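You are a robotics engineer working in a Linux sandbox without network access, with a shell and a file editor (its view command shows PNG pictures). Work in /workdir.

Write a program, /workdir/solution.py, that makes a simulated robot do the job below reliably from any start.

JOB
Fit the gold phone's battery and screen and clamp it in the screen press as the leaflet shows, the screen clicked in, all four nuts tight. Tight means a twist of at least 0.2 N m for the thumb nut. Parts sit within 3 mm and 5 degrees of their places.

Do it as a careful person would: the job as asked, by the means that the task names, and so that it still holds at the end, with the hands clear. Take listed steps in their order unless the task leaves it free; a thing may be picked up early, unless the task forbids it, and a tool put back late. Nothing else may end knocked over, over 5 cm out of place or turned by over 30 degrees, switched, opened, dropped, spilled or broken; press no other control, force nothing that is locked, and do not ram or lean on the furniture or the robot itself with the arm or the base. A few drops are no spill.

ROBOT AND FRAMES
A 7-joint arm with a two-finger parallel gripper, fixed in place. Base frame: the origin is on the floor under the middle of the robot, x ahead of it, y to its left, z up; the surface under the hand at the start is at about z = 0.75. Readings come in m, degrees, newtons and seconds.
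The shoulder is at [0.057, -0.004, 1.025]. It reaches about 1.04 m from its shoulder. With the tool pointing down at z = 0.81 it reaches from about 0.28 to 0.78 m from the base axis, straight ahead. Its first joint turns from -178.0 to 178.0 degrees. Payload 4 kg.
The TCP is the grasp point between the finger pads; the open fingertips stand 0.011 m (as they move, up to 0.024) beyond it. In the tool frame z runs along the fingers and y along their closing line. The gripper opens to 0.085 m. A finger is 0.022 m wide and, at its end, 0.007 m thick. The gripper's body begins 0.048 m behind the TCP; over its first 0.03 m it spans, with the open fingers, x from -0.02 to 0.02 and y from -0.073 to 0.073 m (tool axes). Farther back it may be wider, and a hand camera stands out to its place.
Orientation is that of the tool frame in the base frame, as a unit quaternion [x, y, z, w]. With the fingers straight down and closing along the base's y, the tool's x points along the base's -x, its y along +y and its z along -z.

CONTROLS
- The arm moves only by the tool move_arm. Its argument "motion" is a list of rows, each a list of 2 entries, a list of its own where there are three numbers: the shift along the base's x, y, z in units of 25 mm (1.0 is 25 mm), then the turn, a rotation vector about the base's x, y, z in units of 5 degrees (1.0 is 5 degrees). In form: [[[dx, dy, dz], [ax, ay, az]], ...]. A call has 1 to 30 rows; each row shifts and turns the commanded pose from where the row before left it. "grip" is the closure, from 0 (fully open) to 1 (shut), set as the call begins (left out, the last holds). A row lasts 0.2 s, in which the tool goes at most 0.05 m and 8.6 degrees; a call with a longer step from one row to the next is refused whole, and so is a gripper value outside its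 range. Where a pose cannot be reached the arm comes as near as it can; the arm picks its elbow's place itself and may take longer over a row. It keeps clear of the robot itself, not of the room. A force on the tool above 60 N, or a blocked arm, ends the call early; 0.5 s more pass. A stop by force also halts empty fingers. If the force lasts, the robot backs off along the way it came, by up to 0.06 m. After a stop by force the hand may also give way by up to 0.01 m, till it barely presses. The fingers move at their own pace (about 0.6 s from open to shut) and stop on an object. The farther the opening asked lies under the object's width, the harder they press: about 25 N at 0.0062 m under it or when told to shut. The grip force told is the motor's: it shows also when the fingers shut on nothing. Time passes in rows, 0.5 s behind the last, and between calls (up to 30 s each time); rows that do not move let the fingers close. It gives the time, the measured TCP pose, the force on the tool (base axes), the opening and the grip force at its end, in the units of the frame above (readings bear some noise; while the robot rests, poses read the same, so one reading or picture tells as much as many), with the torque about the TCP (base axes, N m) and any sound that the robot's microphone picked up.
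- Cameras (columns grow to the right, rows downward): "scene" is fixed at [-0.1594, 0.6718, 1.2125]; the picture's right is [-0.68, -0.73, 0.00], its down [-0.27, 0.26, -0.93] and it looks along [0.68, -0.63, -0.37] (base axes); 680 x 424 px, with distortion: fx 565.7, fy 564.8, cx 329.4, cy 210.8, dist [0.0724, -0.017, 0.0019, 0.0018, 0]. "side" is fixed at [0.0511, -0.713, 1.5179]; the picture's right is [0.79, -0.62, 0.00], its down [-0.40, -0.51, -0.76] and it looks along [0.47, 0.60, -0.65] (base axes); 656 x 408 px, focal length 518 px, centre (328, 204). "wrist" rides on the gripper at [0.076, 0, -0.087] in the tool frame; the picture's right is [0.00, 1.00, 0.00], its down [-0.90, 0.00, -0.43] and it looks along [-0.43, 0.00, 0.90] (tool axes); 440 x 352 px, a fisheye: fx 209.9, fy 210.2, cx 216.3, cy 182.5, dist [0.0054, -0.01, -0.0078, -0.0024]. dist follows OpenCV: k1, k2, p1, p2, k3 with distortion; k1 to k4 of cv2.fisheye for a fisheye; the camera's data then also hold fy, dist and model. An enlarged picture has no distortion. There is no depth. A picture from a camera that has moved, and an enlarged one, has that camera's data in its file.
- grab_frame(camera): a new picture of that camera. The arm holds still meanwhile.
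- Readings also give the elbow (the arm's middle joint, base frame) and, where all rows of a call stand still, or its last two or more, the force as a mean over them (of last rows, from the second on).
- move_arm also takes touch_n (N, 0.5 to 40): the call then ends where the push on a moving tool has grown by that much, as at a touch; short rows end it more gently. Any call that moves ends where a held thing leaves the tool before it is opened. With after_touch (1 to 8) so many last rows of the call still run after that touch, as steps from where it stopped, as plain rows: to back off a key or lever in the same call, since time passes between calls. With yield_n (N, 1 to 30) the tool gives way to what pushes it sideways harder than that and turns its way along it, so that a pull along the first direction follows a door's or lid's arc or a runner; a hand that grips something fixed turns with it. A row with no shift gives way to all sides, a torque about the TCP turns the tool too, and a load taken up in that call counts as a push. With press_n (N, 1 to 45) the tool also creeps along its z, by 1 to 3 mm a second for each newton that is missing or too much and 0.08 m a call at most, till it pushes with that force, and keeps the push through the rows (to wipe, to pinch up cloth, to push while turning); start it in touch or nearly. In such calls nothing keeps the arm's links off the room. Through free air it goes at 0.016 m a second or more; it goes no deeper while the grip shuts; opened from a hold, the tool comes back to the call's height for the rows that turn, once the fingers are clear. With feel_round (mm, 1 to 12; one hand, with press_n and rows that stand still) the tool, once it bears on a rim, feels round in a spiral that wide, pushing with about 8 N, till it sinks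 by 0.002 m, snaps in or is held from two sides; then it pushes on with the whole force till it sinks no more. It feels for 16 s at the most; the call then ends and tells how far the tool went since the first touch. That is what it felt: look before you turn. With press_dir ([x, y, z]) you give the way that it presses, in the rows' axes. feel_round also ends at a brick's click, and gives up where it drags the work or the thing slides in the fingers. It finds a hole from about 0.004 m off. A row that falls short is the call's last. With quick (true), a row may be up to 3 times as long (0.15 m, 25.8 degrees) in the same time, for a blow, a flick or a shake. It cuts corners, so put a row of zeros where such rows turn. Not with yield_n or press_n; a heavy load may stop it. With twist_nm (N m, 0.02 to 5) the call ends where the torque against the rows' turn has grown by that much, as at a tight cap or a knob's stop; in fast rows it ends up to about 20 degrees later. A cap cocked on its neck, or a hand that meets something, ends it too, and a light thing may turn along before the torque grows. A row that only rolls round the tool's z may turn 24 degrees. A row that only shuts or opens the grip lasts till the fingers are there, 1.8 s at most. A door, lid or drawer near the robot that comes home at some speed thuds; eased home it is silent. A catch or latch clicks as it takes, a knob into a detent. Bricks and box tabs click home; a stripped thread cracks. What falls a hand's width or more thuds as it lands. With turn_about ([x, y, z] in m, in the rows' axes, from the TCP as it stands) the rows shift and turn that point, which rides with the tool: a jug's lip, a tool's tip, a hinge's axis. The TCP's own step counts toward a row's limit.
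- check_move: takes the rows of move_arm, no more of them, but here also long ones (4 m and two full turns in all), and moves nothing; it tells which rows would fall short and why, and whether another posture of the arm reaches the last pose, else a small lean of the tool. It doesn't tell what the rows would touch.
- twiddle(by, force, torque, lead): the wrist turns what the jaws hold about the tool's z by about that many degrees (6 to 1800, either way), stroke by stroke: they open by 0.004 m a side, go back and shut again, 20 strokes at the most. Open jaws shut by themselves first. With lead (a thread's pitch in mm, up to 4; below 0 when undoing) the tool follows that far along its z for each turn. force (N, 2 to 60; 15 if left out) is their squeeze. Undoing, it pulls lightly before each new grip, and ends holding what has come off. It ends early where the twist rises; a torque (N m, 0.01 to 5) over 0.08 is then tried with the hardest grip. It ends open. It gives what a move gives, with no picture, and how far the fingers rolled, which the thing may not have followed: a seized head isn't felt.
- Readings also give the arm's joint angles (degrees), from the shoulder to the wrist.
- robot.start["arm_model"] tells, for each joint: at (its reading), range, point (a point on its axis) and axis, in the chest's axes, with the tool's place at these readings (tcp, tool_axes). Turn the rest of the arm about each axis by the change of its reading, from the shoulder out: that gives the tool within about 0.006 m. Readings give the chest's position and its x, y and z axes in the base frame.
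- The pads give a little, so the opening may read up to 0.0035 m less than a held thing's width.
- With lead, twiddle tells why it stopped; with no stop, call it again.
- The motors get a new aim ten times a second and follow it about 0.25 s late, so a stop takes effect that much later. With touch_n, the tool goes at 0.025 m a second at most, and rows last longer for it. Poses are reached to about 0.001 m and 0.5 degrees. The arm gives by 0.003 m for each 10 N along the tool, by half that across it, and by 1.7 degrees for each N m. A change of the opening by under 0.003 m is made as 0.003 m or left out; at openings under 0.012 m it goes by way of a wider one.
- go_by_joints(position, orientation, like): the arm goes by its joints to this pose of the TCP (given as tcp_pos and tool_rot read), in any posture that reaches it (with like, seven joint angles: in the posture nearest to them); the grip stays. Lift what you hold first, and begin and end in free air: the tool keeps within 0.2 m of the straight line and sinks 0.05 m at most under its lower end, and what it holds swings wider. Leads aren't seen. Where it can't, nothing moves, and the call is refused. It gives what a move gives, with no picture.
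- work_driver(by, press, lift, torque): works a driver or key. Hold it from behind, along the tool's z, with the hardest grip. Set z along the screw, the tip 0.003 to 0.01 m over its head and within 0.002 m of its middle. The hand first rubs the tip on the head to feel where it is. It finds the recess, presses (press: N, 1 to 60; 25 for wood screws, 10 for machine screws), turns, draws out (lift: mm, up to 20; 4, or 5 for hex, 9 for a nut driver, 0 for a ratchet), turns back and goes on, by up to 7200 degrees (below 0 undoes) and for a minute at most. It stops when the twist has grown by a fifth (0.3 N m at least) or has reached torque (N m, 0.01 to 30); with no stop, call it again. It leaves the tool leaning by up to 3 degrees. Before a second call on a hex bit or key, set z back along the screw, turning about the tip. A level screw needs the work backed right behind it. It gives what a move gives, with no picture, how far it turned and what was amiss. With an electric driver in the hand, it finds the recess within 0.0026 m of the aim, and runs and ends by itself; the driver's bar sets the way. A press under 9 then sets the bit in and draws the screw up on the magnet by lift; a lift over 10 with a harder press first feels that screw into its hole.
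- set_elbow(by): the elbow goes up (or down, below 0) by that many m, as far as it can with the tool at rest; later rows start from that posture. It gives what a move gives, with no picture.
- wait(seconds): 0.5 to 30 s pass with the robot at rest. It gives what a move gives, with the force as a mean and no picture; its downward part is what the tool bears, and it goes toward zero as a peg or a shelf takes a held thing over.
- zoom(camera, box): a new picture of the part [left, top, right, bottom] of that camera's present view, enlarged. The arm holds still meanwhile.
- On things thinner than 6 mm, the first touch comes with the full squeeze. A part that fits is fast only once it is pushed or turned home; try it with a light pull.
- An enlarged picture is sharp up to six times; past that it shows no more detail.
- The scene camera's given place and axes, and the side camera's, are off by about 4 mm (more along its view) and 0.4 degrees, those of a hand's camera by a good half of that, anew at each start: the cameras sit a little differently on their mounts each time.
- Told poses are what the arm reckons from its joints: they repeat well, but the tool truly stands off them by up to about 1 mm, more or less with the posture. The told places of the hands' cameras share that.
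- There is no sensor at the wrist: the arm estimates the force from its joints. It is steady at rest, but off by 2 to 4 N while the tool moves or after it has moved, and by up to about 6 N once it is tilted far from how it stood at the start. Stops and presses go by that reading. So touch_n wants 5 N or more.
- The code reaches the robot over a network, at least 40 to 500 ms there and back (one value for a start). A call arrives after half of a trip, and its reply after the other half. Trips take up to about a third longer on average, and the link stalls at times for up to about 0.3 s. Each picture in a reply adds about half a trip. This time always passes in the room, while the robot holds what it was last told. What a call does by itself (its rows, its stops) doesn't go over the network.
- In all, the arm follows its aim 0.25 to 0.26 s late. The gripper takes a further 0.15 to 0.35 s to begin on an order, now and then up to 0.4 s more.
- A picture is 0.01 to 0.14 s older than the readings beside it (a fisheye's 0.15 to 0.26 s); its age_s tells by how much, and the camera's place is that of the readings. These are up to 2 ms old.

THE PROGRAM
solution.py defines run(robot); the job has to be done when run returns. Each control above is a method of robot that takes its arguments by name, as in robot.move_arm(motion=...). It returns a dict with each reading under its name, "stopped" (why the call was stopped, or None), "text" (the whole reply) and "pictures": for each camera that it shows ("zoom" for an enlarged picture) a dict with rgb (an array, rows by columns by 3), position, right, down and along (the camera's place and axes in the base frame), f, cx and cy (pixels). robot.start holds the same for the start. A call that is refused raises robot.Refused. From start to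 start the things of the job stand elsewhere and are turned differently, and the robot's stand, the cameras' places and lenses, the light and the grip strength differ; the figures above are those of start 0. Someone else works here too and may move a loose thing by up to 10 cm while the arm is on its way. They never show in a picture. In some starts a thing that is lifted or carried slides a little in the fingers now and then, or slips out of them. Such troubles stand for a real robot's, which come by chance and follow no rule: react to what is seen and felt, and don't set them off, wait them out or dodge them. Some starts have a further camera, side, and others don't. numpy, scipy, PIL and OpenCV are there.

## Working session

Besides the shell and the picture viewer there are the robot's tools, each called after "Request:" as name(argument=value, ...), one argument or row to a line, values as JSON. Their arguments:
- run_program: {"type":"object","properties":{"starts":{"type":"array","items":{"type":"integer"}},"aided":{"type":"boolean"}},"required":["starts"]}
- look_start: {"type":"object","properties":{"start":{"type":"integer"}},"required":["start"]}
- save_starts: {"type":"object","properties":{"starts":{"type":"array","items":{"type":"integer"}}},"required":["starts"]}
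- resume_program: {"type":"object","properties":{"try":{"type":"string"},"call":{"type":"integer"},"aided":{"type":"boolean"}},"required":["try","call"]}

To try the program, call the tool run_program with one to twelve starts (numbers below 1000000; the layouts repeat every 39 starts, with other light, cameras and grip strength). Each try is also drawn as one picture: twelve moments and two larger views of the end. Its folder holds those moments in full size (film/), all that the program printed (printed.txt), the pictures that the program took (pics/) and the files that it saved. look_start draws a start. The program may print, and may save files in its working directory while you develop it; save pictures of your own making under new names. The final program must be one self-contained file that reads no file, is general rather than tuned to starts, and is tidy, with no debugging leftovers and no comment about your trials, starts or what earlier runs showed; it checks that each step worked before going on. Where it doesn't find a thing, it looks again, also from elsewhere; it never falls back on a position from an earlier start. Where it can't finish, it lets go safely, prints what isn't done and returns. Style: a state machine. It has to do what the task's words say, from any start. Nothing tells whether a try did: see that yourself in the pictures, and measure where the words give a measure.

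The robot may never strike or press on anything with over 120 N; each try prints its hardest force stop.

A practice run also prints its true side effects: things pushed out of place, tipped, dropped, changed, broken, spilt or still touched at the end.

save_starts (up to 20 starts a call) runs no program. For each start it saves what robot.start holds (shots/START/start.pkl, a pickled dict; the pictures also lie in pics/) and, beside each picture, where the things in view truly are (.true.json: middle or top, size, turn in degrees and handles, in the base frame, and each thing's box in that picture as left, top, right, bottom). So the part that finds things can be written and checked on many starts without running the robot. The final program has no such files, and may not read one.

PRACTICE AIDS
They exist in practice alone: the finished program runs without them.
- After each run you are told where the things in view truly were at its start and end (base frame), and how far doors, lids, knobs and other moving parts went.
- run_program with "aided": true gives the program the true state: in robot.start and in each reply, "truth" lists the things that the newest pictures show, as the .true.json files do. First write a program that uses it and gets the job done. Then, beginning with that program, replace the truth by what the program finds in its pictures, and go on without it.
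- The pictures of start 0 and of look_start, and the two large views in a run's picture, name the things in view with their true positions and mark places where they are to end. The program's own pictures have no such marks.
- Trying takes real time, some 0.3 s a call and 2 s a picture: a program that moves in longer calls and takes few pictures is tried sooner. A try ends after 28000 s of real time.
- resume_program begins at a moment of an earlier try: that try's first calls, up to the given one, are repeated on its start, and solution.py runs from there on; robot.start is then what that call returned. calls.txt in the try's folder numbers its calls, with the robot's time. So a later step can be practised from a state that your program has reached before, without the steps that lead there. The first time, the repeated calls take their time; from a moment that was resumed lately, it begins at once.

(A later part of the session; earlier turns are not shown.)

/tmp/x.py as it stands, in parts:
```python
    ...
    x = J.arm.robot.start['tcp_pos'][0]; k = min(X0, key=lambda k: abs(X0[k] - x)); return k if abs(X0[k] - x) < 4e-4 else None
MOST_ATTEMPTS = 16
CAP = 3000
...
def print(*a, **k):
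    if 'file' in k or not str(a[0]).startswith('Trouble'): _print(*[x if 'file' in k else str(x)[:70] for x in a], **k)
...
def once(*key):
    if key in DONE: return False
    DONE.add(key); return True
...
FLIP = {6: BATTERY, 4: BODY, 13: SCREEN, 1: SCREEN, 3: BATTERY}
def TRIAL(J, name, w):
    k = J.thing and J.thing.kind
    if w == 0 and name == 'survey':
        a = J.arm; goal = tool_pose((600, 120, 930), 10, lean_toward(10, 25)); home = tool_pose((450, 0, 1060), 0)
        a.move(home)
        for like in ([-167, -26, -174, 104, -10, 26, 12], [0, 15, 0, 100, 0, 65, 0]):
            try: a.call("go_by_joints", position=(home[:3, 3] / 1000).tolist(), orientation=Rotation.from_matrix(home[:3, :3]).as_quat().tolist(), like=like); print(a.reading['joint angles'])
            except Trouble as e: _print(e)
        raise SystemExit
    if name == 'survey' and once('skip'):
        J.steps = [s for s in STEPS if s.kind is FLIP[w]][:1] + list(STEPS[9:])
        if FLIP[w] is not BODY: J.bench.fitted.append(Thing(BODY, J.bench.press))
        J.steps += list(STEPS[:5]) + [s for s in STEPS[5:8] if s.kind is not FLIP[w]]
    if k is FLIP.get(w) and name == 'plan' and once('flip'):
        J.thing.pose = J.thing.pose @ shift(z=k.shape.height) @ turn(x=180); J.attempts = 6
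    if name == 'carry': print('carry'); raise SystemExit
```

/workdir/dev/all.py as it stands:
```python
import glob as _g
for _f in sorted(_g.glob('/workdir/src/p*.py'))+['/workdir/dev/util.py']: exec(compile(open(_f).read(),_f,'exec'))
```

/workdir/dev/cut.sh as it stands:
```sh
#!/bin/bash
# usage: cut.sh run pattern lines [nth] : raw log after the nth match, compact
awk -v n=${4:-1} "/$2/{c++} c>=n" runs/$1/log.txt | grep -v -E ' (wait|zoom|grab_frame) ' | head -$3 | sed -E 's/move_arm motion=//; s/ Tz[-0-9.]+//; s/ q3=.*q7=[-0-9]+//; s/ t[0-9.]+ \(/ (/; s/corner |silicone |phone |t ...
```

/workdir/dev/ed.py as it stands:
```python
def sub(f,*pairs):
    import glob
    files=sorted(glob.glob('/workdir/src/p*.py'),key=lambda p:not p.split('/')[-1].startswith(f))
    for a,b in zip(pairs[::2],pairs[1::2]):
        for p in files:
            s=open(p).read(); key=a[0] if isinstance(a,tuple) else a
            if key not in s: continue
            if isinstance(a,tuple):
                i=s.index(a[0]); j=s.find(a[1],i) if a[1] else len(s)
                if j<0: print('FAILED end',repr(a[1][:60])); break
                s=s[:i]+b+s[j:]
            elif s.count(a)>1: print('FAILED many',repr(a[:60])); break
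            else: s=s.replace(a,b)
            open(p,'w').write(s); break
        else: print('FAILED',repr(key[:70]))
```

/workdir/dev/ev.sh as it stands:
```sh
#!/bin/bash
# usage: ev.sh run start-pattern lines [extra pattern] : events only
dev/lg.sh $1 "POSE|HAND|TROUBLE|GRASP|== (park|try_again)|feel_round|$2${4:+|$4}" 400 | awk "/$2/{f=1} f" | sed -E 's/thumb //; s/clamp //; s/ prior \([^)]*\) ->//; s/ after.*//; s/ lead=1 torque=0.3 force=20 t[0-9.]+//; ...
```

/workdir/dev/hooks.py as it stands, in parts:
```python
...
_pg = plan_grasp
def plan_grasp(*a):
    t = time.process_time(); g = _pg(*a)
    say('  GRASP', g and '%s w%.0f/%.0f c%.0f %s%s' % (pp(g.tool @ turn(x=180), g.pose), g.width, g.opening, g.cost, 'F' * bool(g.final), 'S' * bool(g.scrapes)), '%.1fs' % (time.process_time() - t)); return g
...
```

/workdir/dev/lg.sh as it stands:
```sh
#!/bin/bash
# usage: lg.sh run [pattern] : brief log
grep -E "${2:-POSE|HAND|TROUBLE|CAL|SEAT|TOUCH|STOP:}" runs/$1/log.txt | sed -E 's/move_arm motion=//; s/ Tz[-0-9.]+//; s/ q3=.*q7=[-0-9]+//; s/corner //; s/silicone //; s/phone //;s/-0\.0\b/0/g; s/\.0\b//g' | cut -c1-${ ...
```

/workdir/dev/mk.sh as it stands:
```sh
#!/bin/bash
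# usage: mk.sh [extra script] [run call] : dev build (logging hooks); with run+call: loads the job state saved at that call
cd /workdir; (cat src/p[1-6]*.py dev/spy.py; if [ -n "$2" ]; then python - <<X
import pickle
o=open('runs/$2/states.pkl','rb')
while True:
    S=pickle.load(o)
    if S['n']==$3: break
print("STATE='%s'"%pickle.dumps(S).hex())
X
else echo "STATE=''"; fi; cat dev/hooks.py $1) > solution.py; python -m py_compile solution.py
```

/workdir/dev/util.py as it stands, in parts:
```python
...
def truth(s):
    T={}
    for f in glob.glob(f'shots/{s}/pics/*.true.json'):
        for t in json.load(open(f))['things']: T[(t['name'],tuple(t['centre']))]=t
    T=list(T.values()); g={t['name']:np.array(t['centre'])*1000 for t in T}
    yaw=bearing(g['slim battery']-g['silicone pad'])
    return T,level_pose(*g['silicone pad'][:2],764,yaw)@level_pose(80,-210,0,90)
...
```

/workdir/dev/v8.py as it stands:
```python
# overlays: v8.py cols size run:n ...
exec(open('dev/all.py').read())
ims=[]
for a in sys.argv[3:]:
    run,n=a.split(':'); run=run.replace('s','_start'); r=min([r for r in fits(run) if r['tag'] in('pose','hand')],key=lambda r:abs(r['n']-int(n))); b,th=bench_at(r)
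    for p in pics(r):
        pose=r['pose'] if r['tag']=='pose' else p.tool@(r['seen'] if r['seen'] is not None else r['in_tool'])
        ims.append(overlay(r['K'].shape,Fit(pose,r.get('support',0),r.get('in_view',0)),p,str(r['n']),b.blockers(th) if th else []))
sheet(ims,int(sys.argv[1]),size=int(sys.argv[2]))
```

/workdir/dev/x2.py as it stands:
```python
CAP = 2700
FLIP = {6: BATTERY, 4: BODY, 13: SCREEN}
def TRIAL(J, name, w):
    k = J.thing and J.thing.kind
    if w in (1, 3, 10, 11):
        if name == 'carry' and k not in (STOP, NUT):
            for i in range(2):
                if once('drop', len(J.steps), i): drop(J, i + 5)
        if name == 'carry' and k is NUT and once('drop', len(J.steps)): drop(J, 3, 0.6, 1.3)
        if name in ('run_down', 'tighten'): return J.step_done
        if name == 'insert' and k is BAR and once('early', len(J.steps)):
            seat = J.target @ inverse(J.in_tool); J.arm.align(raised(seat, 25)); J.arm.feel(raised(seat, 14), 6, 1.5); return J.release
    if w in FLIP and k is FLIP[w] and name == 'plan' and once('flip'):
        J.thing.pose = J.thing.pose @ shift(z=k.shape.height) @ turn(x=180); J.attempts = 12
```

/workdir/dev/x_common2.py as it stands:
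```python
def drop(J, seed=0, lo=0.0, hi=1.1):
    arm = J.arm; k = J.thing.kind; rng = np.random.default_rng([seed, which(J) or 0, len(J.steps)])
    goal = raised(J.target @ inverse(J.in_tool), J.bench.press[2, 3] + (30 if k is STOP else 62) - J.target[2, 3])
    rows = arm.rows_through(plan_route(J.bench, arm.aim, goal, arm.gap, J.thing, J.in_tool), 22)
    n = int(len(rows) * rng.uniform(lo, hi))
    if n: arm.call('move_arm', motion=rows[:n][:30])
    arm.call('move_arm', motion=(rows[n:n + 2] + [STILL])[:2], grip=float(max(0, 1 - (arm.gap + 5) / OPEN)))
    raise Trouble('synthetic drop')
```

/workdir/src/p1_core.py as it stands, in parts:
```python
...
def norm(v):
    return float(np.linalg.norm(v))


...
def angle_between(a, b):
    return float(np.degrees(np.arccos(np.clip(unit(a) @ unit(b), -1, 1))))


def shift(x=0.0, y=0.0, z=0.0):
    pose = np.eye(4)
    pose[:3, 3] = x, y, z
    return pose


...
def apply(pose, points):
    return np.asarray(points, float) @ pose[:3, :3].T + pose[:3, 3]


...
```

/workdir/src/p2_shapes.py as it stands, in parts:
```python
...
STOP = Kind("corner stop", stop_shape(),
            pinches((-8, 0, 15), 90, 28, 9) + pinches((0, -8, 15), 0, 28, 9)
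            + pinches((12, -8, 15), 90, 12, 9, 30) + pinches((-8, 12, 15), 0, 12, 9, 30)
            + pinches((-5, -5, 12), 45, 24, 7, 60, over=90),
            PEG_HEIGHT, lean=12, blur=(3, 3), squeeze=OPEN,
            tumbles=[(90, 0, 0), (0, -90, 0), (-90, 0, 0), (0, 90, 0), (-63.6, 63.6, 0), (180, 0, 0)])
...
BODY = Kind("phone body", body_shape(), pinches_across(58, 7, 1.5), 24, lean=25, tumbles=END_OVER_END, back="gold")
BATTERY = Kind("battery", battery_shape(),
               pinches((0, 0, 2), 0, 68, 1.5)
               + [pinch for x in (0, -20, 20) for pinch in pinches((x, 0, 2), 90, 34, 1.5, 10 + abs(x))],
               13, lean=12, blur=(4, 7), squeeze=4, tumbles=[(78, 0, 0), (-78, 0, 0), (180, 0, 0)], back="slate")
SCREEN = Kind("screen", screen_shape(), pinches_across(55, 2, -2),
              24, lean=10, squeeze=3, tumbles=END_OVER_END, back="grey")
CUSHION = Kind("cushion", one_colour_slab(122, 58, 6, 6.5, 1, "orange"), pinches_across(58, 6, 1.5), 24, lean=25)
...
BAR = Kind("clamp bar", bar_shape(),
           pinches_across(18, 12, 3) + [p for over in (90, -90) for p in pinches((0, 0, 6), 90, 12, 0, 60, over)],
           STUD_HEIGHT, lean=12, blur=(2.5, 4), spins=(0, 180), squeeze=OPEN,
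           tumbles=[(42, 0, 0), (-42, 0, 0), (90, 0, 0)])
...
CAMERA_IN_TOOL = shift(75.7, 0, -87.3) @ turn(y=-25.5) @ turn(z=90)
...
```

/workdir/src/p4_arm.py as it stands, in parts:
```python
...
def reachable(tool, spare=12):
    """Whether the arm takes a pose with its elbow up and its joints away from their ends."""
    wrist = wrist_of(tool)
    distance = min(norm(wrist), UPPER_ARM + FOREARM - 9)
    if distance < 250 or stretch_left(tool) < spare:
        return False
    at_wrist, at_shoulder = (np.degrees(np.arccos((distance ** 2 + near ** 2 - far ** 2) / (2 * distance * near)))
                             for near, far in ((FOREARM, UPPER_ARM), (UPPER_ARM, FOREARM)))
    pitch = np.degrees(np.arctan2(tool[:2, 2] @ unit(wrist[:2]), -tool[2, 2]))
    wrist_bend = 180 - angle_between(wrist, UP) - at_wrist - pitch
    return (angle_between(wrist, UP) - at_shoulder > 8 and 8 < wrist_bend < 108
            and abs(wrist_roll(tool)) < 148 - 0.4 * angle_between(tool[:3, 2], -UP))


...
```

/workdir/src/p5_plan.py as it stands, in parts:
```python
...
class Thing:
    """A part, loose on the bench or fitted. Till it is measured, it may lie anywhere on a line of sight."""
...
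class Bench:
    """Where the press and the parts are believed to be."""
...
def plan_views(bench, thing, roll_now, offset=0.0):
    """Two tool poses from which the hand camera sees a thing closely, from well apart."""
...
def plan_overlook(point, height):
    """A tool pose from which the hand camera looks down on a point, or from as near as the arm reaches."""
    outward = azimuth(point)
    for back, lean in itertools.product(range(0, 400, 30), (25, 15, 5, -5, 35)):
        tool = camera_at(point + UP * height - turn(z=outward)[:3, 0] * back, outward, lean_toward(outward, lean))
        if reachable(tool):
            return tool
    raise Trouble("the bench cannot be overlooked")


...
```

Request:
run_program(
  starts=[0,6,4,13],
  aided=true,
)

```text
start 0: the program ran to its end; ended at 69 s after 41 calls; force stops 0; side effects: none; picture: runs/021_start0/film.png
truly, at the start (base frame, m): corner stop middle [0.489, 0.321, 0.765], turned 130.0 degrees; corner stop middle [0.417, -0.015, 0.762], turned 16.0 degrees; corner stop middle [0.683, 0.056, 0.762], turned -142.0 degrees; corner stop middle [0.475, 0.016, 0.762], turned -90.0 degrees; silicone pad middle [0.506, 0.185, 0.763], turned -90.0 degrees; phone body middle [0.594, 0.185, 0.765], turned -90.0 degrees; slim battery middle [0.676, 0.185, 0.763], turned -90.0 degrees; rubber cushion middle [0.522, -0.23, 0.764], turned -90.0 degrees; pressure plate middle [0.61, -0.23, 0.765], turned -90.0 degrees; clamp bar middle [0.406, -0.353, 0.759], turned -134.0 degrees; clamp bar middle [0.712, -0.385, 0.758], turned -129.0 degrees; phone screen middle [0.436, -0.23, 0.762], turned -90.0 degrees; thumb nut middle [0.579, 0.341, 0.758], turned -51.0 degrees; thumb nut middle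 [0.476, -0.074, 0.758], turned 59.0 degrees; thumb nut middle [0.379, 0.318, 0.758], turned 15.0 degrees; thumb nut middle [0.65, 0.256, 0.761], turned 176.0 degrees
truly, at the end (base frame, m): corner stop middle [0.489, 0.321, 0.765], turned 130.0 degrees; corner stop middle [0.417, -0.015, 0.762], turned 16.0 degrees; corner stop middle [0.683, 0.056, 0.762], turned -142.0 degrees; corner stop middle [0.475, 0.016, 0.762], turned -90.0 degrees; silicone pad middle [0.506, 0.185, 0.763], turned -90.0 degrees; phone body middle [0.594, 0.185, 0.765], turned -90.0 degrees; slim battery middle [0.676, 0.185, 0.763], turned -90.0 degrees; rubber cushion middle [0.522, -0.23, 0.764], turned -90.0 degrees; pressure plate middle [0.61, -0.23, 0.765], turned -90.0 degrees; clamp bar middle [0.406, -0.353, 0.759], turned -134.0 degrees; clamp bar middle [0.712, -0.385, 0.758], turned -129.0 degrees; phone screen middle [0.436, -0.23, 0.762], turned -90.0 degrees; thumb nut middle [0.579, 0.341, 0.758], turned -51.0 degrees; thumb nut middle [0.476, -0.074, 0.758], turned 59.0 degrees; thumb nut middle [0.379, 0.318, 0.758], turned 15.0 degrees; thumb nut middle [0.65, 0.256, 0.761], turned 176.0 degrees
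[-139.2, -18.8, -119.9, 89.9, -16.4, 80.7, 20.5]
[-2.2, 11.5, -2.3, 90.9, 0.2, 77.7, -0.3]

start 6: the program ran to its end; ended at 171 s after 104 calls; force stops 0; side effects: gp battery is still touched; picture: runs/021_start6/film.png
truly, at the start (base frame, m): corner stop middle [0.51, 0.065, 0.762], turned 142.0 degrees; corner stop middle [0.808, 0.325, 0.765], turned 80.0 degrees; corner stop middle [0.732, 0.298, 0.765], turned -12.0 degrees; corner stop middle [0.544, -0.013, 0.762], turned 64.0 degrees; silicone pad middle [0.606, 0.185, 0.763], turned -90.0 degrees; phone body middle [0.694, 0.185, 0.765], turned -90.0 degrees; slim battery middle [0.776, 0.185, 0.763], turned -90.0 degrees; rubber cushion middle [0.615, -0.232, 0.764], turned -91.0 degrees; pressure plate middle [0.703, -0.233, 0.765], turned -91.0 degrees; clamp bar middle [0.534, -0.343, 0.759], turned 68.0 degrees; clamp bar middle [0.784, -0.361, 0.759], turned 142.0 degrees; phone screen middle [0.529, -0.231, 0.762], turned -91.0 degrees; thumb nut middle [0.468, 0.286, 0.758], turned 73.0 degrees; thumb nut middle [0.769, 0.096, 0.761], turned -38.0 degrees; thumb nut middle [0.562, 0.061, 0.758], turned -24.0 degrees; thumb nut middle [0.54, 0.131, 0.761], turned -157.0 degrees
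truly, at the end (base frame, m): corner stop middle [0.51, 0.065, 0.762], turned 142.0 degrees; corner stop middle [0.808, 0.325, 0.765], turned 80.0 degrees; corner stop middle [0.732, 0.298, 0.765], turned -12.0 degrees; corner stop middle [0.544, -0.013, 0.762], turned 64.0 degrees; silicone pad middle [0.606, 0.185, 0.763], turned -90.0 degrees; phone body middle [0.694, 0.185, 0.765], turned -90.0 degrees; slim battery middle [0.533, -0.085, 0.792], turned 179.0 degrees; rubber cushion middle [0.615, -0.232, 0.764], turned -91.0 degrees; pressure plate middle [0.703, -0.233, 0.765], turned -91.0 degrees; clamp bar middle [0.534, -0.343, 0.759], turned 68.0 degrees; clamp bar middle [0.784, -0.361, 0.759], turned 142.0 degrees; phone screen middle [0.529, -0.231, 0.762], turned -91.0 degrees; thumb nut middle [0.468, 0.286, 0.758], turned 73.0 degrees; thumb nut middle [0.769, 0.096, 0.761], turned -38.0 degrees; thumb nut middle [0.562, 0.061, 0.758], turned -24.0 degrees; thumb nut middle [0.54, 0.131, 0.761], turned -157.0 degrees
carry

start 4: the program ran to its end; ended at 341 s after 294 calls; force stops 0; side effects: none; picture: runs/021_start4/film.png
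truly, at the start (base frame, m): corner stop middle [0.372, 0.265, 0.762], turned -76.0 degrees; corner stop middle [0.392, 0.015, 0.762], turned -10.0 degrees; corner stop middle [0.461, -0.147, 0.762], turned 122.0 degrees; corner stop middle [0.398, -0.125, 0.762], turned 152.0 degrees; silicone pad middle [0.506, 0.135, 0.763], turned -90.0 degrees; phone body middle [0.594, 0.135, 0.765], turned -90.0 degrees; slim battery middle [0.676, 0.135, 0.763], turned -90.0 degrees; rubber cushion middle [0.519, -0.285, 0.764], turned -91.0 degrees; pressure plate middle [0.607, -0.286, 0.765], turned -91.0 degrees; clamp bar middle [0.502, -0.42, 0.759], turned 27.0 degrees; clamp bar middle [0.678, -0.448, 0.758], turned 152.0 degrees; phone screen middle [0.433, -0.283, 0.762], turned -91.0 degrees; thumb nut middle [0.384, 0.168, 0.758], turned -59.0 degrees; thumb nut middle [0.437, -0.049, 0.758], turned 78.0 degrees; thumb nut middle [0.464, 0.272, 0.761], turned 74.0 degrees; thumb nut middle [0.708, 0.211, 0.761], turned -36.0 degrees
truly, at the end (base frame, m): corner stop middle [0.372, 0.265, 0.762], turned -76.0 degrees; corner stop middle [0.392, 0.015, 0.762], turned -10.0 degrees; corner stop middle [0.461, -0.147, 0.762], turned 122.0 degrees; corner stop middle [0.398, -0.125, 0.762], turned 152.0 degrees; silicone pad middle [0.506, 0.135, 0.763], turned -90.0 degrees; phone body middle [0.594, 0.135, 0.765], turned -90.0 degrees; slim battery middle [0.676, 0.135, 0.763], turned -90.0 degrees; rubber cushion middle [0.519, -0.285, 0.764], turned -91.0 degrees; pressure plate middle [0.607, -0.286, 0.765], turned -91.0 degrees; clamp bar middle [0.502, -0.42, 0.759], turned 27.0 degrees; clamp bar middle [0.678, -0.448, 0.758], turned 152.0 degrees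; phone screen middle [0.433, -0.283, 0.762], turned -91.0 degrees; thumb nut middle [0.384, 0.168, 0.758], turned -59.0 degrees; thumb nut middle [0.437, -0.049, 0.758], turned 78.0 degrees; thumb nut middle [0.464, 0.272, 0.761], turned 74.0 degrees; thumb nut middle [0.708, 0.211, 0.761], turned -36.0 degrees
Not done: fit phone body, fit cushion, fit pressure plate, fit clamp b

start 13: the program ran to its end; ended at 351 s after 210 calls; force stops 0; side effects: none; picture: runs/021_start13/film.png
truly, at the start (base frame, m): corner stop middle [0.48, 0.166, 0.765], turned 8.0 degrees; corner stop middle [0.428, 0.302, 0.763], turned 36.0 degrees; corner stop middle [0.494, -0.016, 0.762], turned 162.0 degrees; corner stop middle [0.728, -0.002, 0.762], turned -168.0 degrees; silicone pad middle [0.556, 0.185, 0.763], turned -90.0 degrees; phone body middle [0.644, 0.185, 0.765], turned -90.0 degrees; slim battery middle [0.726, 0.185, 0.763], turned -90.0 degrees; rubber cushion middle [0.554, -0.22, 0.764], turned -90.0 degrees; pressure plate middle [0.642, -0.221, 0.765], turned -90.0 degrees; clamp bar middle [0.629, -0.384, 0.758], turned -142.0 degrees; clamp bar middle [0.756, -0.336, 0.759], turned -56.0 degrees; phone screen middle [0.468, -0.219, 0.762], turned -90.0 degrees; thumb nut middle [0.536, 0.341, 0.758], turned 126.0 degrees; thumb nut middle [0.862, 0.247, 0.758], turned 79.0 degrees; thumb nut middle [0.644, 0.094, 0.758], turned -6.0 degrees; thumb nut middle [0.752, 0.288, 0.761], turned -121.0 degrees
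truly, at the end (base frame, m): corner stop middle [0.48, 0.166, 0.765], turned 8.0 degrees; corner stop middle [0.428, 0.302, 0.763], turned 36.0 degrees; corner stop middle [0.494, -0.016, 0.762], turned 162.0 degrees; corner stop middle [0.728, -0.002, 0.762], turned -168.0 degrees; silicone pad middle [0.556, 0.185, 0.763], turned -90.0 degrees; phone body middle [0.644, 0.185, 0.765], turned -90.0 degrees; slim battery middle [0.726, 0.185, 0.763], turned -90.0 degrees; rubber cushion middle [0.554, -0.22, 0.764], turned -90.0 degrees; pressure plate middle [0.642, -0.221, 0.765], turned -90.0 degrees; clamp bar middle [0.629, -0.384, 0.758], turned -142.0 degrees; clamp bar middle [0.756, -0.336, 0.759], turned -56.0 degrees; phone screen middle [0.457, -0.386, 0.753], turned -120.0 degrees; thumb nut middle [0.536, 0.341, 0.758], turned 126.0 degrees; thumb nut middle [0.862, 0.247, 0.758], turned 79.0 degrees; thumb nut middle [0.644, 0.094, 0.758], turned -6.0 degrees; thumb nut middle [0.752, 0.288, 0.761], turned -121.0 degrees
Not done: fit screen, fit cushion, fit pressure plate, fit clamp bar,
```

```bash
cd /workdir && export OMP_NUM_THREADS=1; for s in 6 4 13; do echo "-- $s"; dev/ev.sh 021_start$s 'POSE|TROUBLE' 16 | cut -c1-120 | uniq; done; grep go_by runs/021_start0/log.txt | cut -c1-300
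```

```text
-- 6
  POSE battery (210.1 -93.1 -2.5|0 0 0.3) 0.86 1.00
  GRASP (0 -7.7 -11.3|180 30 90) w68/82 c430 
== park fit battery [1]
  HAND battery (0 -0.3 0|0 0 0.1)
  GRASP (0 -7.7 -11.3|180 30 90) w68/82 c427 
  GRASP (0 -7.7 -16.9|180 30 90) w68/82 c444 
  GRASP (0 12.4 -15.6|-180 54 -90) w68/82 c294 S
  GRASP (0 -12.4 -15.6|-180 54 90) w68/82 c294 S
  GRASP (0 10.3 -16.7|180 -42 90) w68/82 c293 S
  GRASP (0 12.4 -15.6|-180 54 -90) w68/82 c294 S
  GRASP (0 -12.4 -15.6|180 54 90) w68/82 c294 S
  GRASP (0 -7.7 -16.9|180 30 90) w68/82 c444 
  GRASP (0 10.3 -16.7|180 -42 90) w68/82 c293 S
  GRASP (0 12.4 -15.6|-180 54 -90) w68/82 c294 S
-- 4
!! TROUBLE in survey the bench cannot be overlooked
-- 13
  POSE screen (-194.1 165.7 -2.7|0 0 -0.3) 0.88 1.00
  GRASP (-11.3 0 -13|180 -42 180) w55/69 c270 
== park fit screen [1]
  HAND screen None
  GRASP (0 0 20.8|0 0 0) w55/69 c37 FS
  POSE screen (-339.2 171.1 -8.6|-177.5 -1.5 -55.2) 0.91 1.00
  GRASP (11.5 -1.3 -16.5|-176.3 48 180) w55/69 c307 
!! TROUBLE in pick a move was : the held thing left the tool
  POSE screen (-342 170.9 -8.2|-177 -1.4 -55.9) 0.90 1.00
  GRASP (-33.5 0 -17.8|180 54 0) w55/69 c301 S
!! TROUBLE in pick the screen is not in the fingers
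  POSE screen (-340.6 172 -8.5|-178 -1.6 -56.1) 0.98 1.00
  GRASP (12.6 -1.1 -15.5|-176.7 54 -180) w55/69 c302 
!! TROUBLE in pick a move was : the held thing left the tool
  POSE screen (-342.1 171.5 -8.5|-177.7 -1.7 -56) 0.95 1.00
#4 go_by_joints  t10.2 (449.9 -0.5 1060.2|-0.0 -22.1 0.1) F[-1.2, -0.7, -2.7] Tz-0.14 g85.1/0.0 q3=-13 q7=2  
#40 go_by_joints  t61.8 (25.5 133.5 296.0|-0.1 0.0 -90.1) F[-0.4, -0.1, 1.9] Tz-0.19 g85.1/0.0 q3=-120 q7=20  
#41 go_by_joints  t68.8 (25.1 133.0 296.5|0.2 0.0 -90.3) F[-1.1, -0.6, 1.1] Tz-0.2 g85.1/0.0 q3=-2 q7=-0  
```

```bash
cd /workdir && export OMP_NUM_THREADS=1; sed -i "s/^def plan_grasp(\*a):/def plan_grasp(*a):\n    if len(a) < 6: return _pg(*a)/" dev/hooks.py; dev/ev.sh 021_start6 'POSE|TROUBLE' 200 | awk '/HAND/{s=1} /POSE/{s=0} !(s&&/GRASP/)' | cut -c1-120; dev/ev.sh 021_start13 'POSE|TROUBLE' 60 | tail -n +17;  W=150 dev/cut.sh 021_start13 '== pick' 8 2; rm -f pics/a.png; python dev/v8.py 4 300 021s13:90 021s13:75
```

```text
  POSE battery (210.1 -93.1 -2.5|0 0 0.3) 0.86 1.00
  GRASP (0 -7.7 -11.3|180 30 90) w68/82 c430 
== park fit battery [1]
  HAND battery (0 -0.3 0|0 0 0.1)
  POSE battery (-60.5 149 -13.7|0 0 -90.4) 0.88 1.00
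  GRASP (0 0 17.6|0 0 -90) w68/82 c15 F
  GRASP (-33.5 0 -17.7|180 54 0) w55/69 c300 S
== park fit screen [1]
  HAND screen (-0.4 -0.1 0|0 0 -0.1)
  GRASP (0 0 18|0 0 180) w55/69 c15 F
  POSE screen (-360.5 176.5 -11.3|0.8 -2 -30) 0.87 1.00
  GRASP (0 0 18|0 0 0) w55/69 c20 F
  POSE screen (-360.5 176.6 -11|1.1 -1.7 -29.9) 0.84 0.91
  GRASP (0 0 18|0 0 180) w55/69 c16 F
== pick fit screen [1]
#97 1 grip=0.19 (-327.3 190 66.7|0.2 0 167.4) F[-0.5,-0.2,-0.4] g69.1/0.1  
#98 12 (-313.2 138.3 37.1|0.1 -46.6 127.5) F[0.5,-0.4,-0.5] g69.1/0.1  
#102 9 touch_n=8 (-332.1 163.2 8.1|0 -46.6 127.6) F[1.2,0,0.9] g69.1/0  
#105 1 grip=0.39 (-330.8 162.1 10.7|-0.1 -46.5 127.7) F[0.2,2.3,5.1] g54.8/7.5  
#106 4 (-332.3 162.6 47.4|0.1 -46.5 127.6) F[0.7,-0.9,-0.4] g52.4/0 STOP: 4: the held thing left the tool 
!! TROUBLE in pick a move was  4: the held thing left the tool
== recover fit screen [1]
```

View /workdir/pics/a.png

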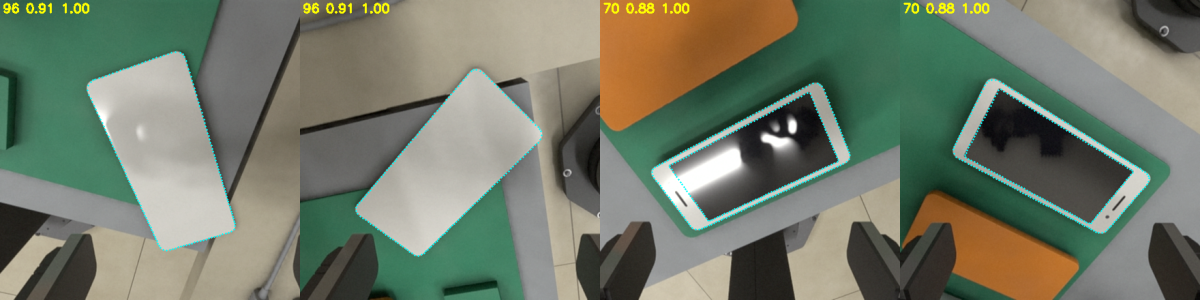

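```bash
cd /workdir && export OMP_NUM_THREADS=1; python - <<'X'
exec(open('dev/ed.py').read())
sub('p5','back="grey"','back="white"','at_shoulder > 8 and','at_shoulder > 5 and',
'itertools.product(range(0, 400, 30), (25, 15, 5, -5, 35))','itertools.product(sorted(range(-180, 400, 30), key=abs), (25, 15, 5, -5, 35))')
X
cat > dev/g5.py <<'X'
# overlook + close views + upright grasps over the bench for all layouts
exec(open('dev/all.py').read())
for s in range(20):
    T,P=truth(s); b=Bench(P); out=[]
    for x,y in ((0, -10), (-270, -80), (-270, 200), (0, 200), (0,235),(270, 200), (270, -80)):
        p=apply(P,(x,y,0)); t=plan_overlook(p,270); cam=t@CAMERA_IN_TOOL; out.append('%.0f/%.0f'%(norm((cam[:3,3]-p)[:2]),angle_between(cam[:3,2],p-cam[:3,3])))
    bad=[]
    for x,y in itertools.product((-200,-100,0,100,200),(170,225)):
        for k in (STOP,BAR):
            th=Thing(k,P@shift(x,y,-14))
            try: plan_views(b,th,0)
            except Trouble: bad.append((k.name,x,y))
    print(s,P[:2,3].round(),' '.join(out),bad)
X
python dev/g5.py
```

```text
0 [586. -25.] 0/0 0/0 0/0 30/24 60/18 0/0 0/0 []
1 [536. -75.] 0/0 0/0 0/0 90/12 120/7 30/24 0/0 []
2 [ 636. -175.] 0/0 0/0 0/0 0/0 0/20 0/20 0/0 []
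3 [ 577. -170.] 0/0 0/0 0/0 0/30 30/24 30/24 0/0 []
4 [586. -75.] 0/0 0/0 0/0 30/24 60/18 0/20 0/0 []
5 [636. -25.] 0/0 0/0 0/0 0/30 30/24 0/0 0/0 []
6 [686. -25.] 0/0 0/0 0/0 0/0 0/20 0/0 0/0 []
7 [ 686. -175.] 0/0 0/0 0/0 0/0 0/0 0/0 0/0 []
8 [586. -75.] 0/0 0/0 0/0 30/24 60/18 0/20 0/0 []
9 [636. -75.] 0/0 0/0 0/0 0/20 0/30 0/0 0/0 []
10 [ 586. -225.] 0/0 0/0 0/0 0/10 0/30 30/24 0/0 []
11 [594. 218.] 0/0 0/0 0/0 0/10 0/30 30/24 0/0 []
12 [ 636. -225.] 0/0 0/0 0/0 0/0 0/0 0/20 0/0 []
13 [636. -25.] 0/0 0/0 0/0 0/30 30/24 0/0 0/0 []
14 [ 586. -175.] 0/0 0/0 0/0 0/30 30/24 30/24 0/0 []
15 [ 586. -175.] 0/0 0/0 0/0 0/30 30/24 30/24 0/0 []
16 [ 536. -175.] 0/0 0/0 0/0 30/24 60/18 60/18 0/0 []
17 [ 636. -175.] 0/0 0/0 0/0 0/0 0/20 0/20 0/0 []
18 [586. -75.] 0/0 0/0 0/0 30/24 60/18 0/20 0/0 []
19 [636. -75.] 0/0 0/0 0/0 0/20 0/30 0/0 0/0 []
```

```bash
cd /workdir && python - <<'X'
s=open('dev/x2.py').read()
s=s.replace("FLIP = {6: BATTERY, 4: BODY, 13: SCREEN}","FLIP = {6: BATTERY, 4: BODY}").replace("once('flip'):","(once('flip') or (w == 6 and once('flip2'))):").replace("; J.attempts = 12","").replace("CAP = 2700","CAP = 3600")
s+="    if w in FLIP and name in ('run_down', 'tighten'): raise SystemExit\n"
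open('dev/x2.py','w').write(s)
X
sed -i 's/^MOST_ATTEMPTS = 16/MOST_ATTEMPTS = 20/' dev/x_common.py; cat dev/x_common.py dev/x_common2.py dev/x2.py > /tmp/x.py; dev/mk.sh /tmp/x.py
```

```text
(no output)
```

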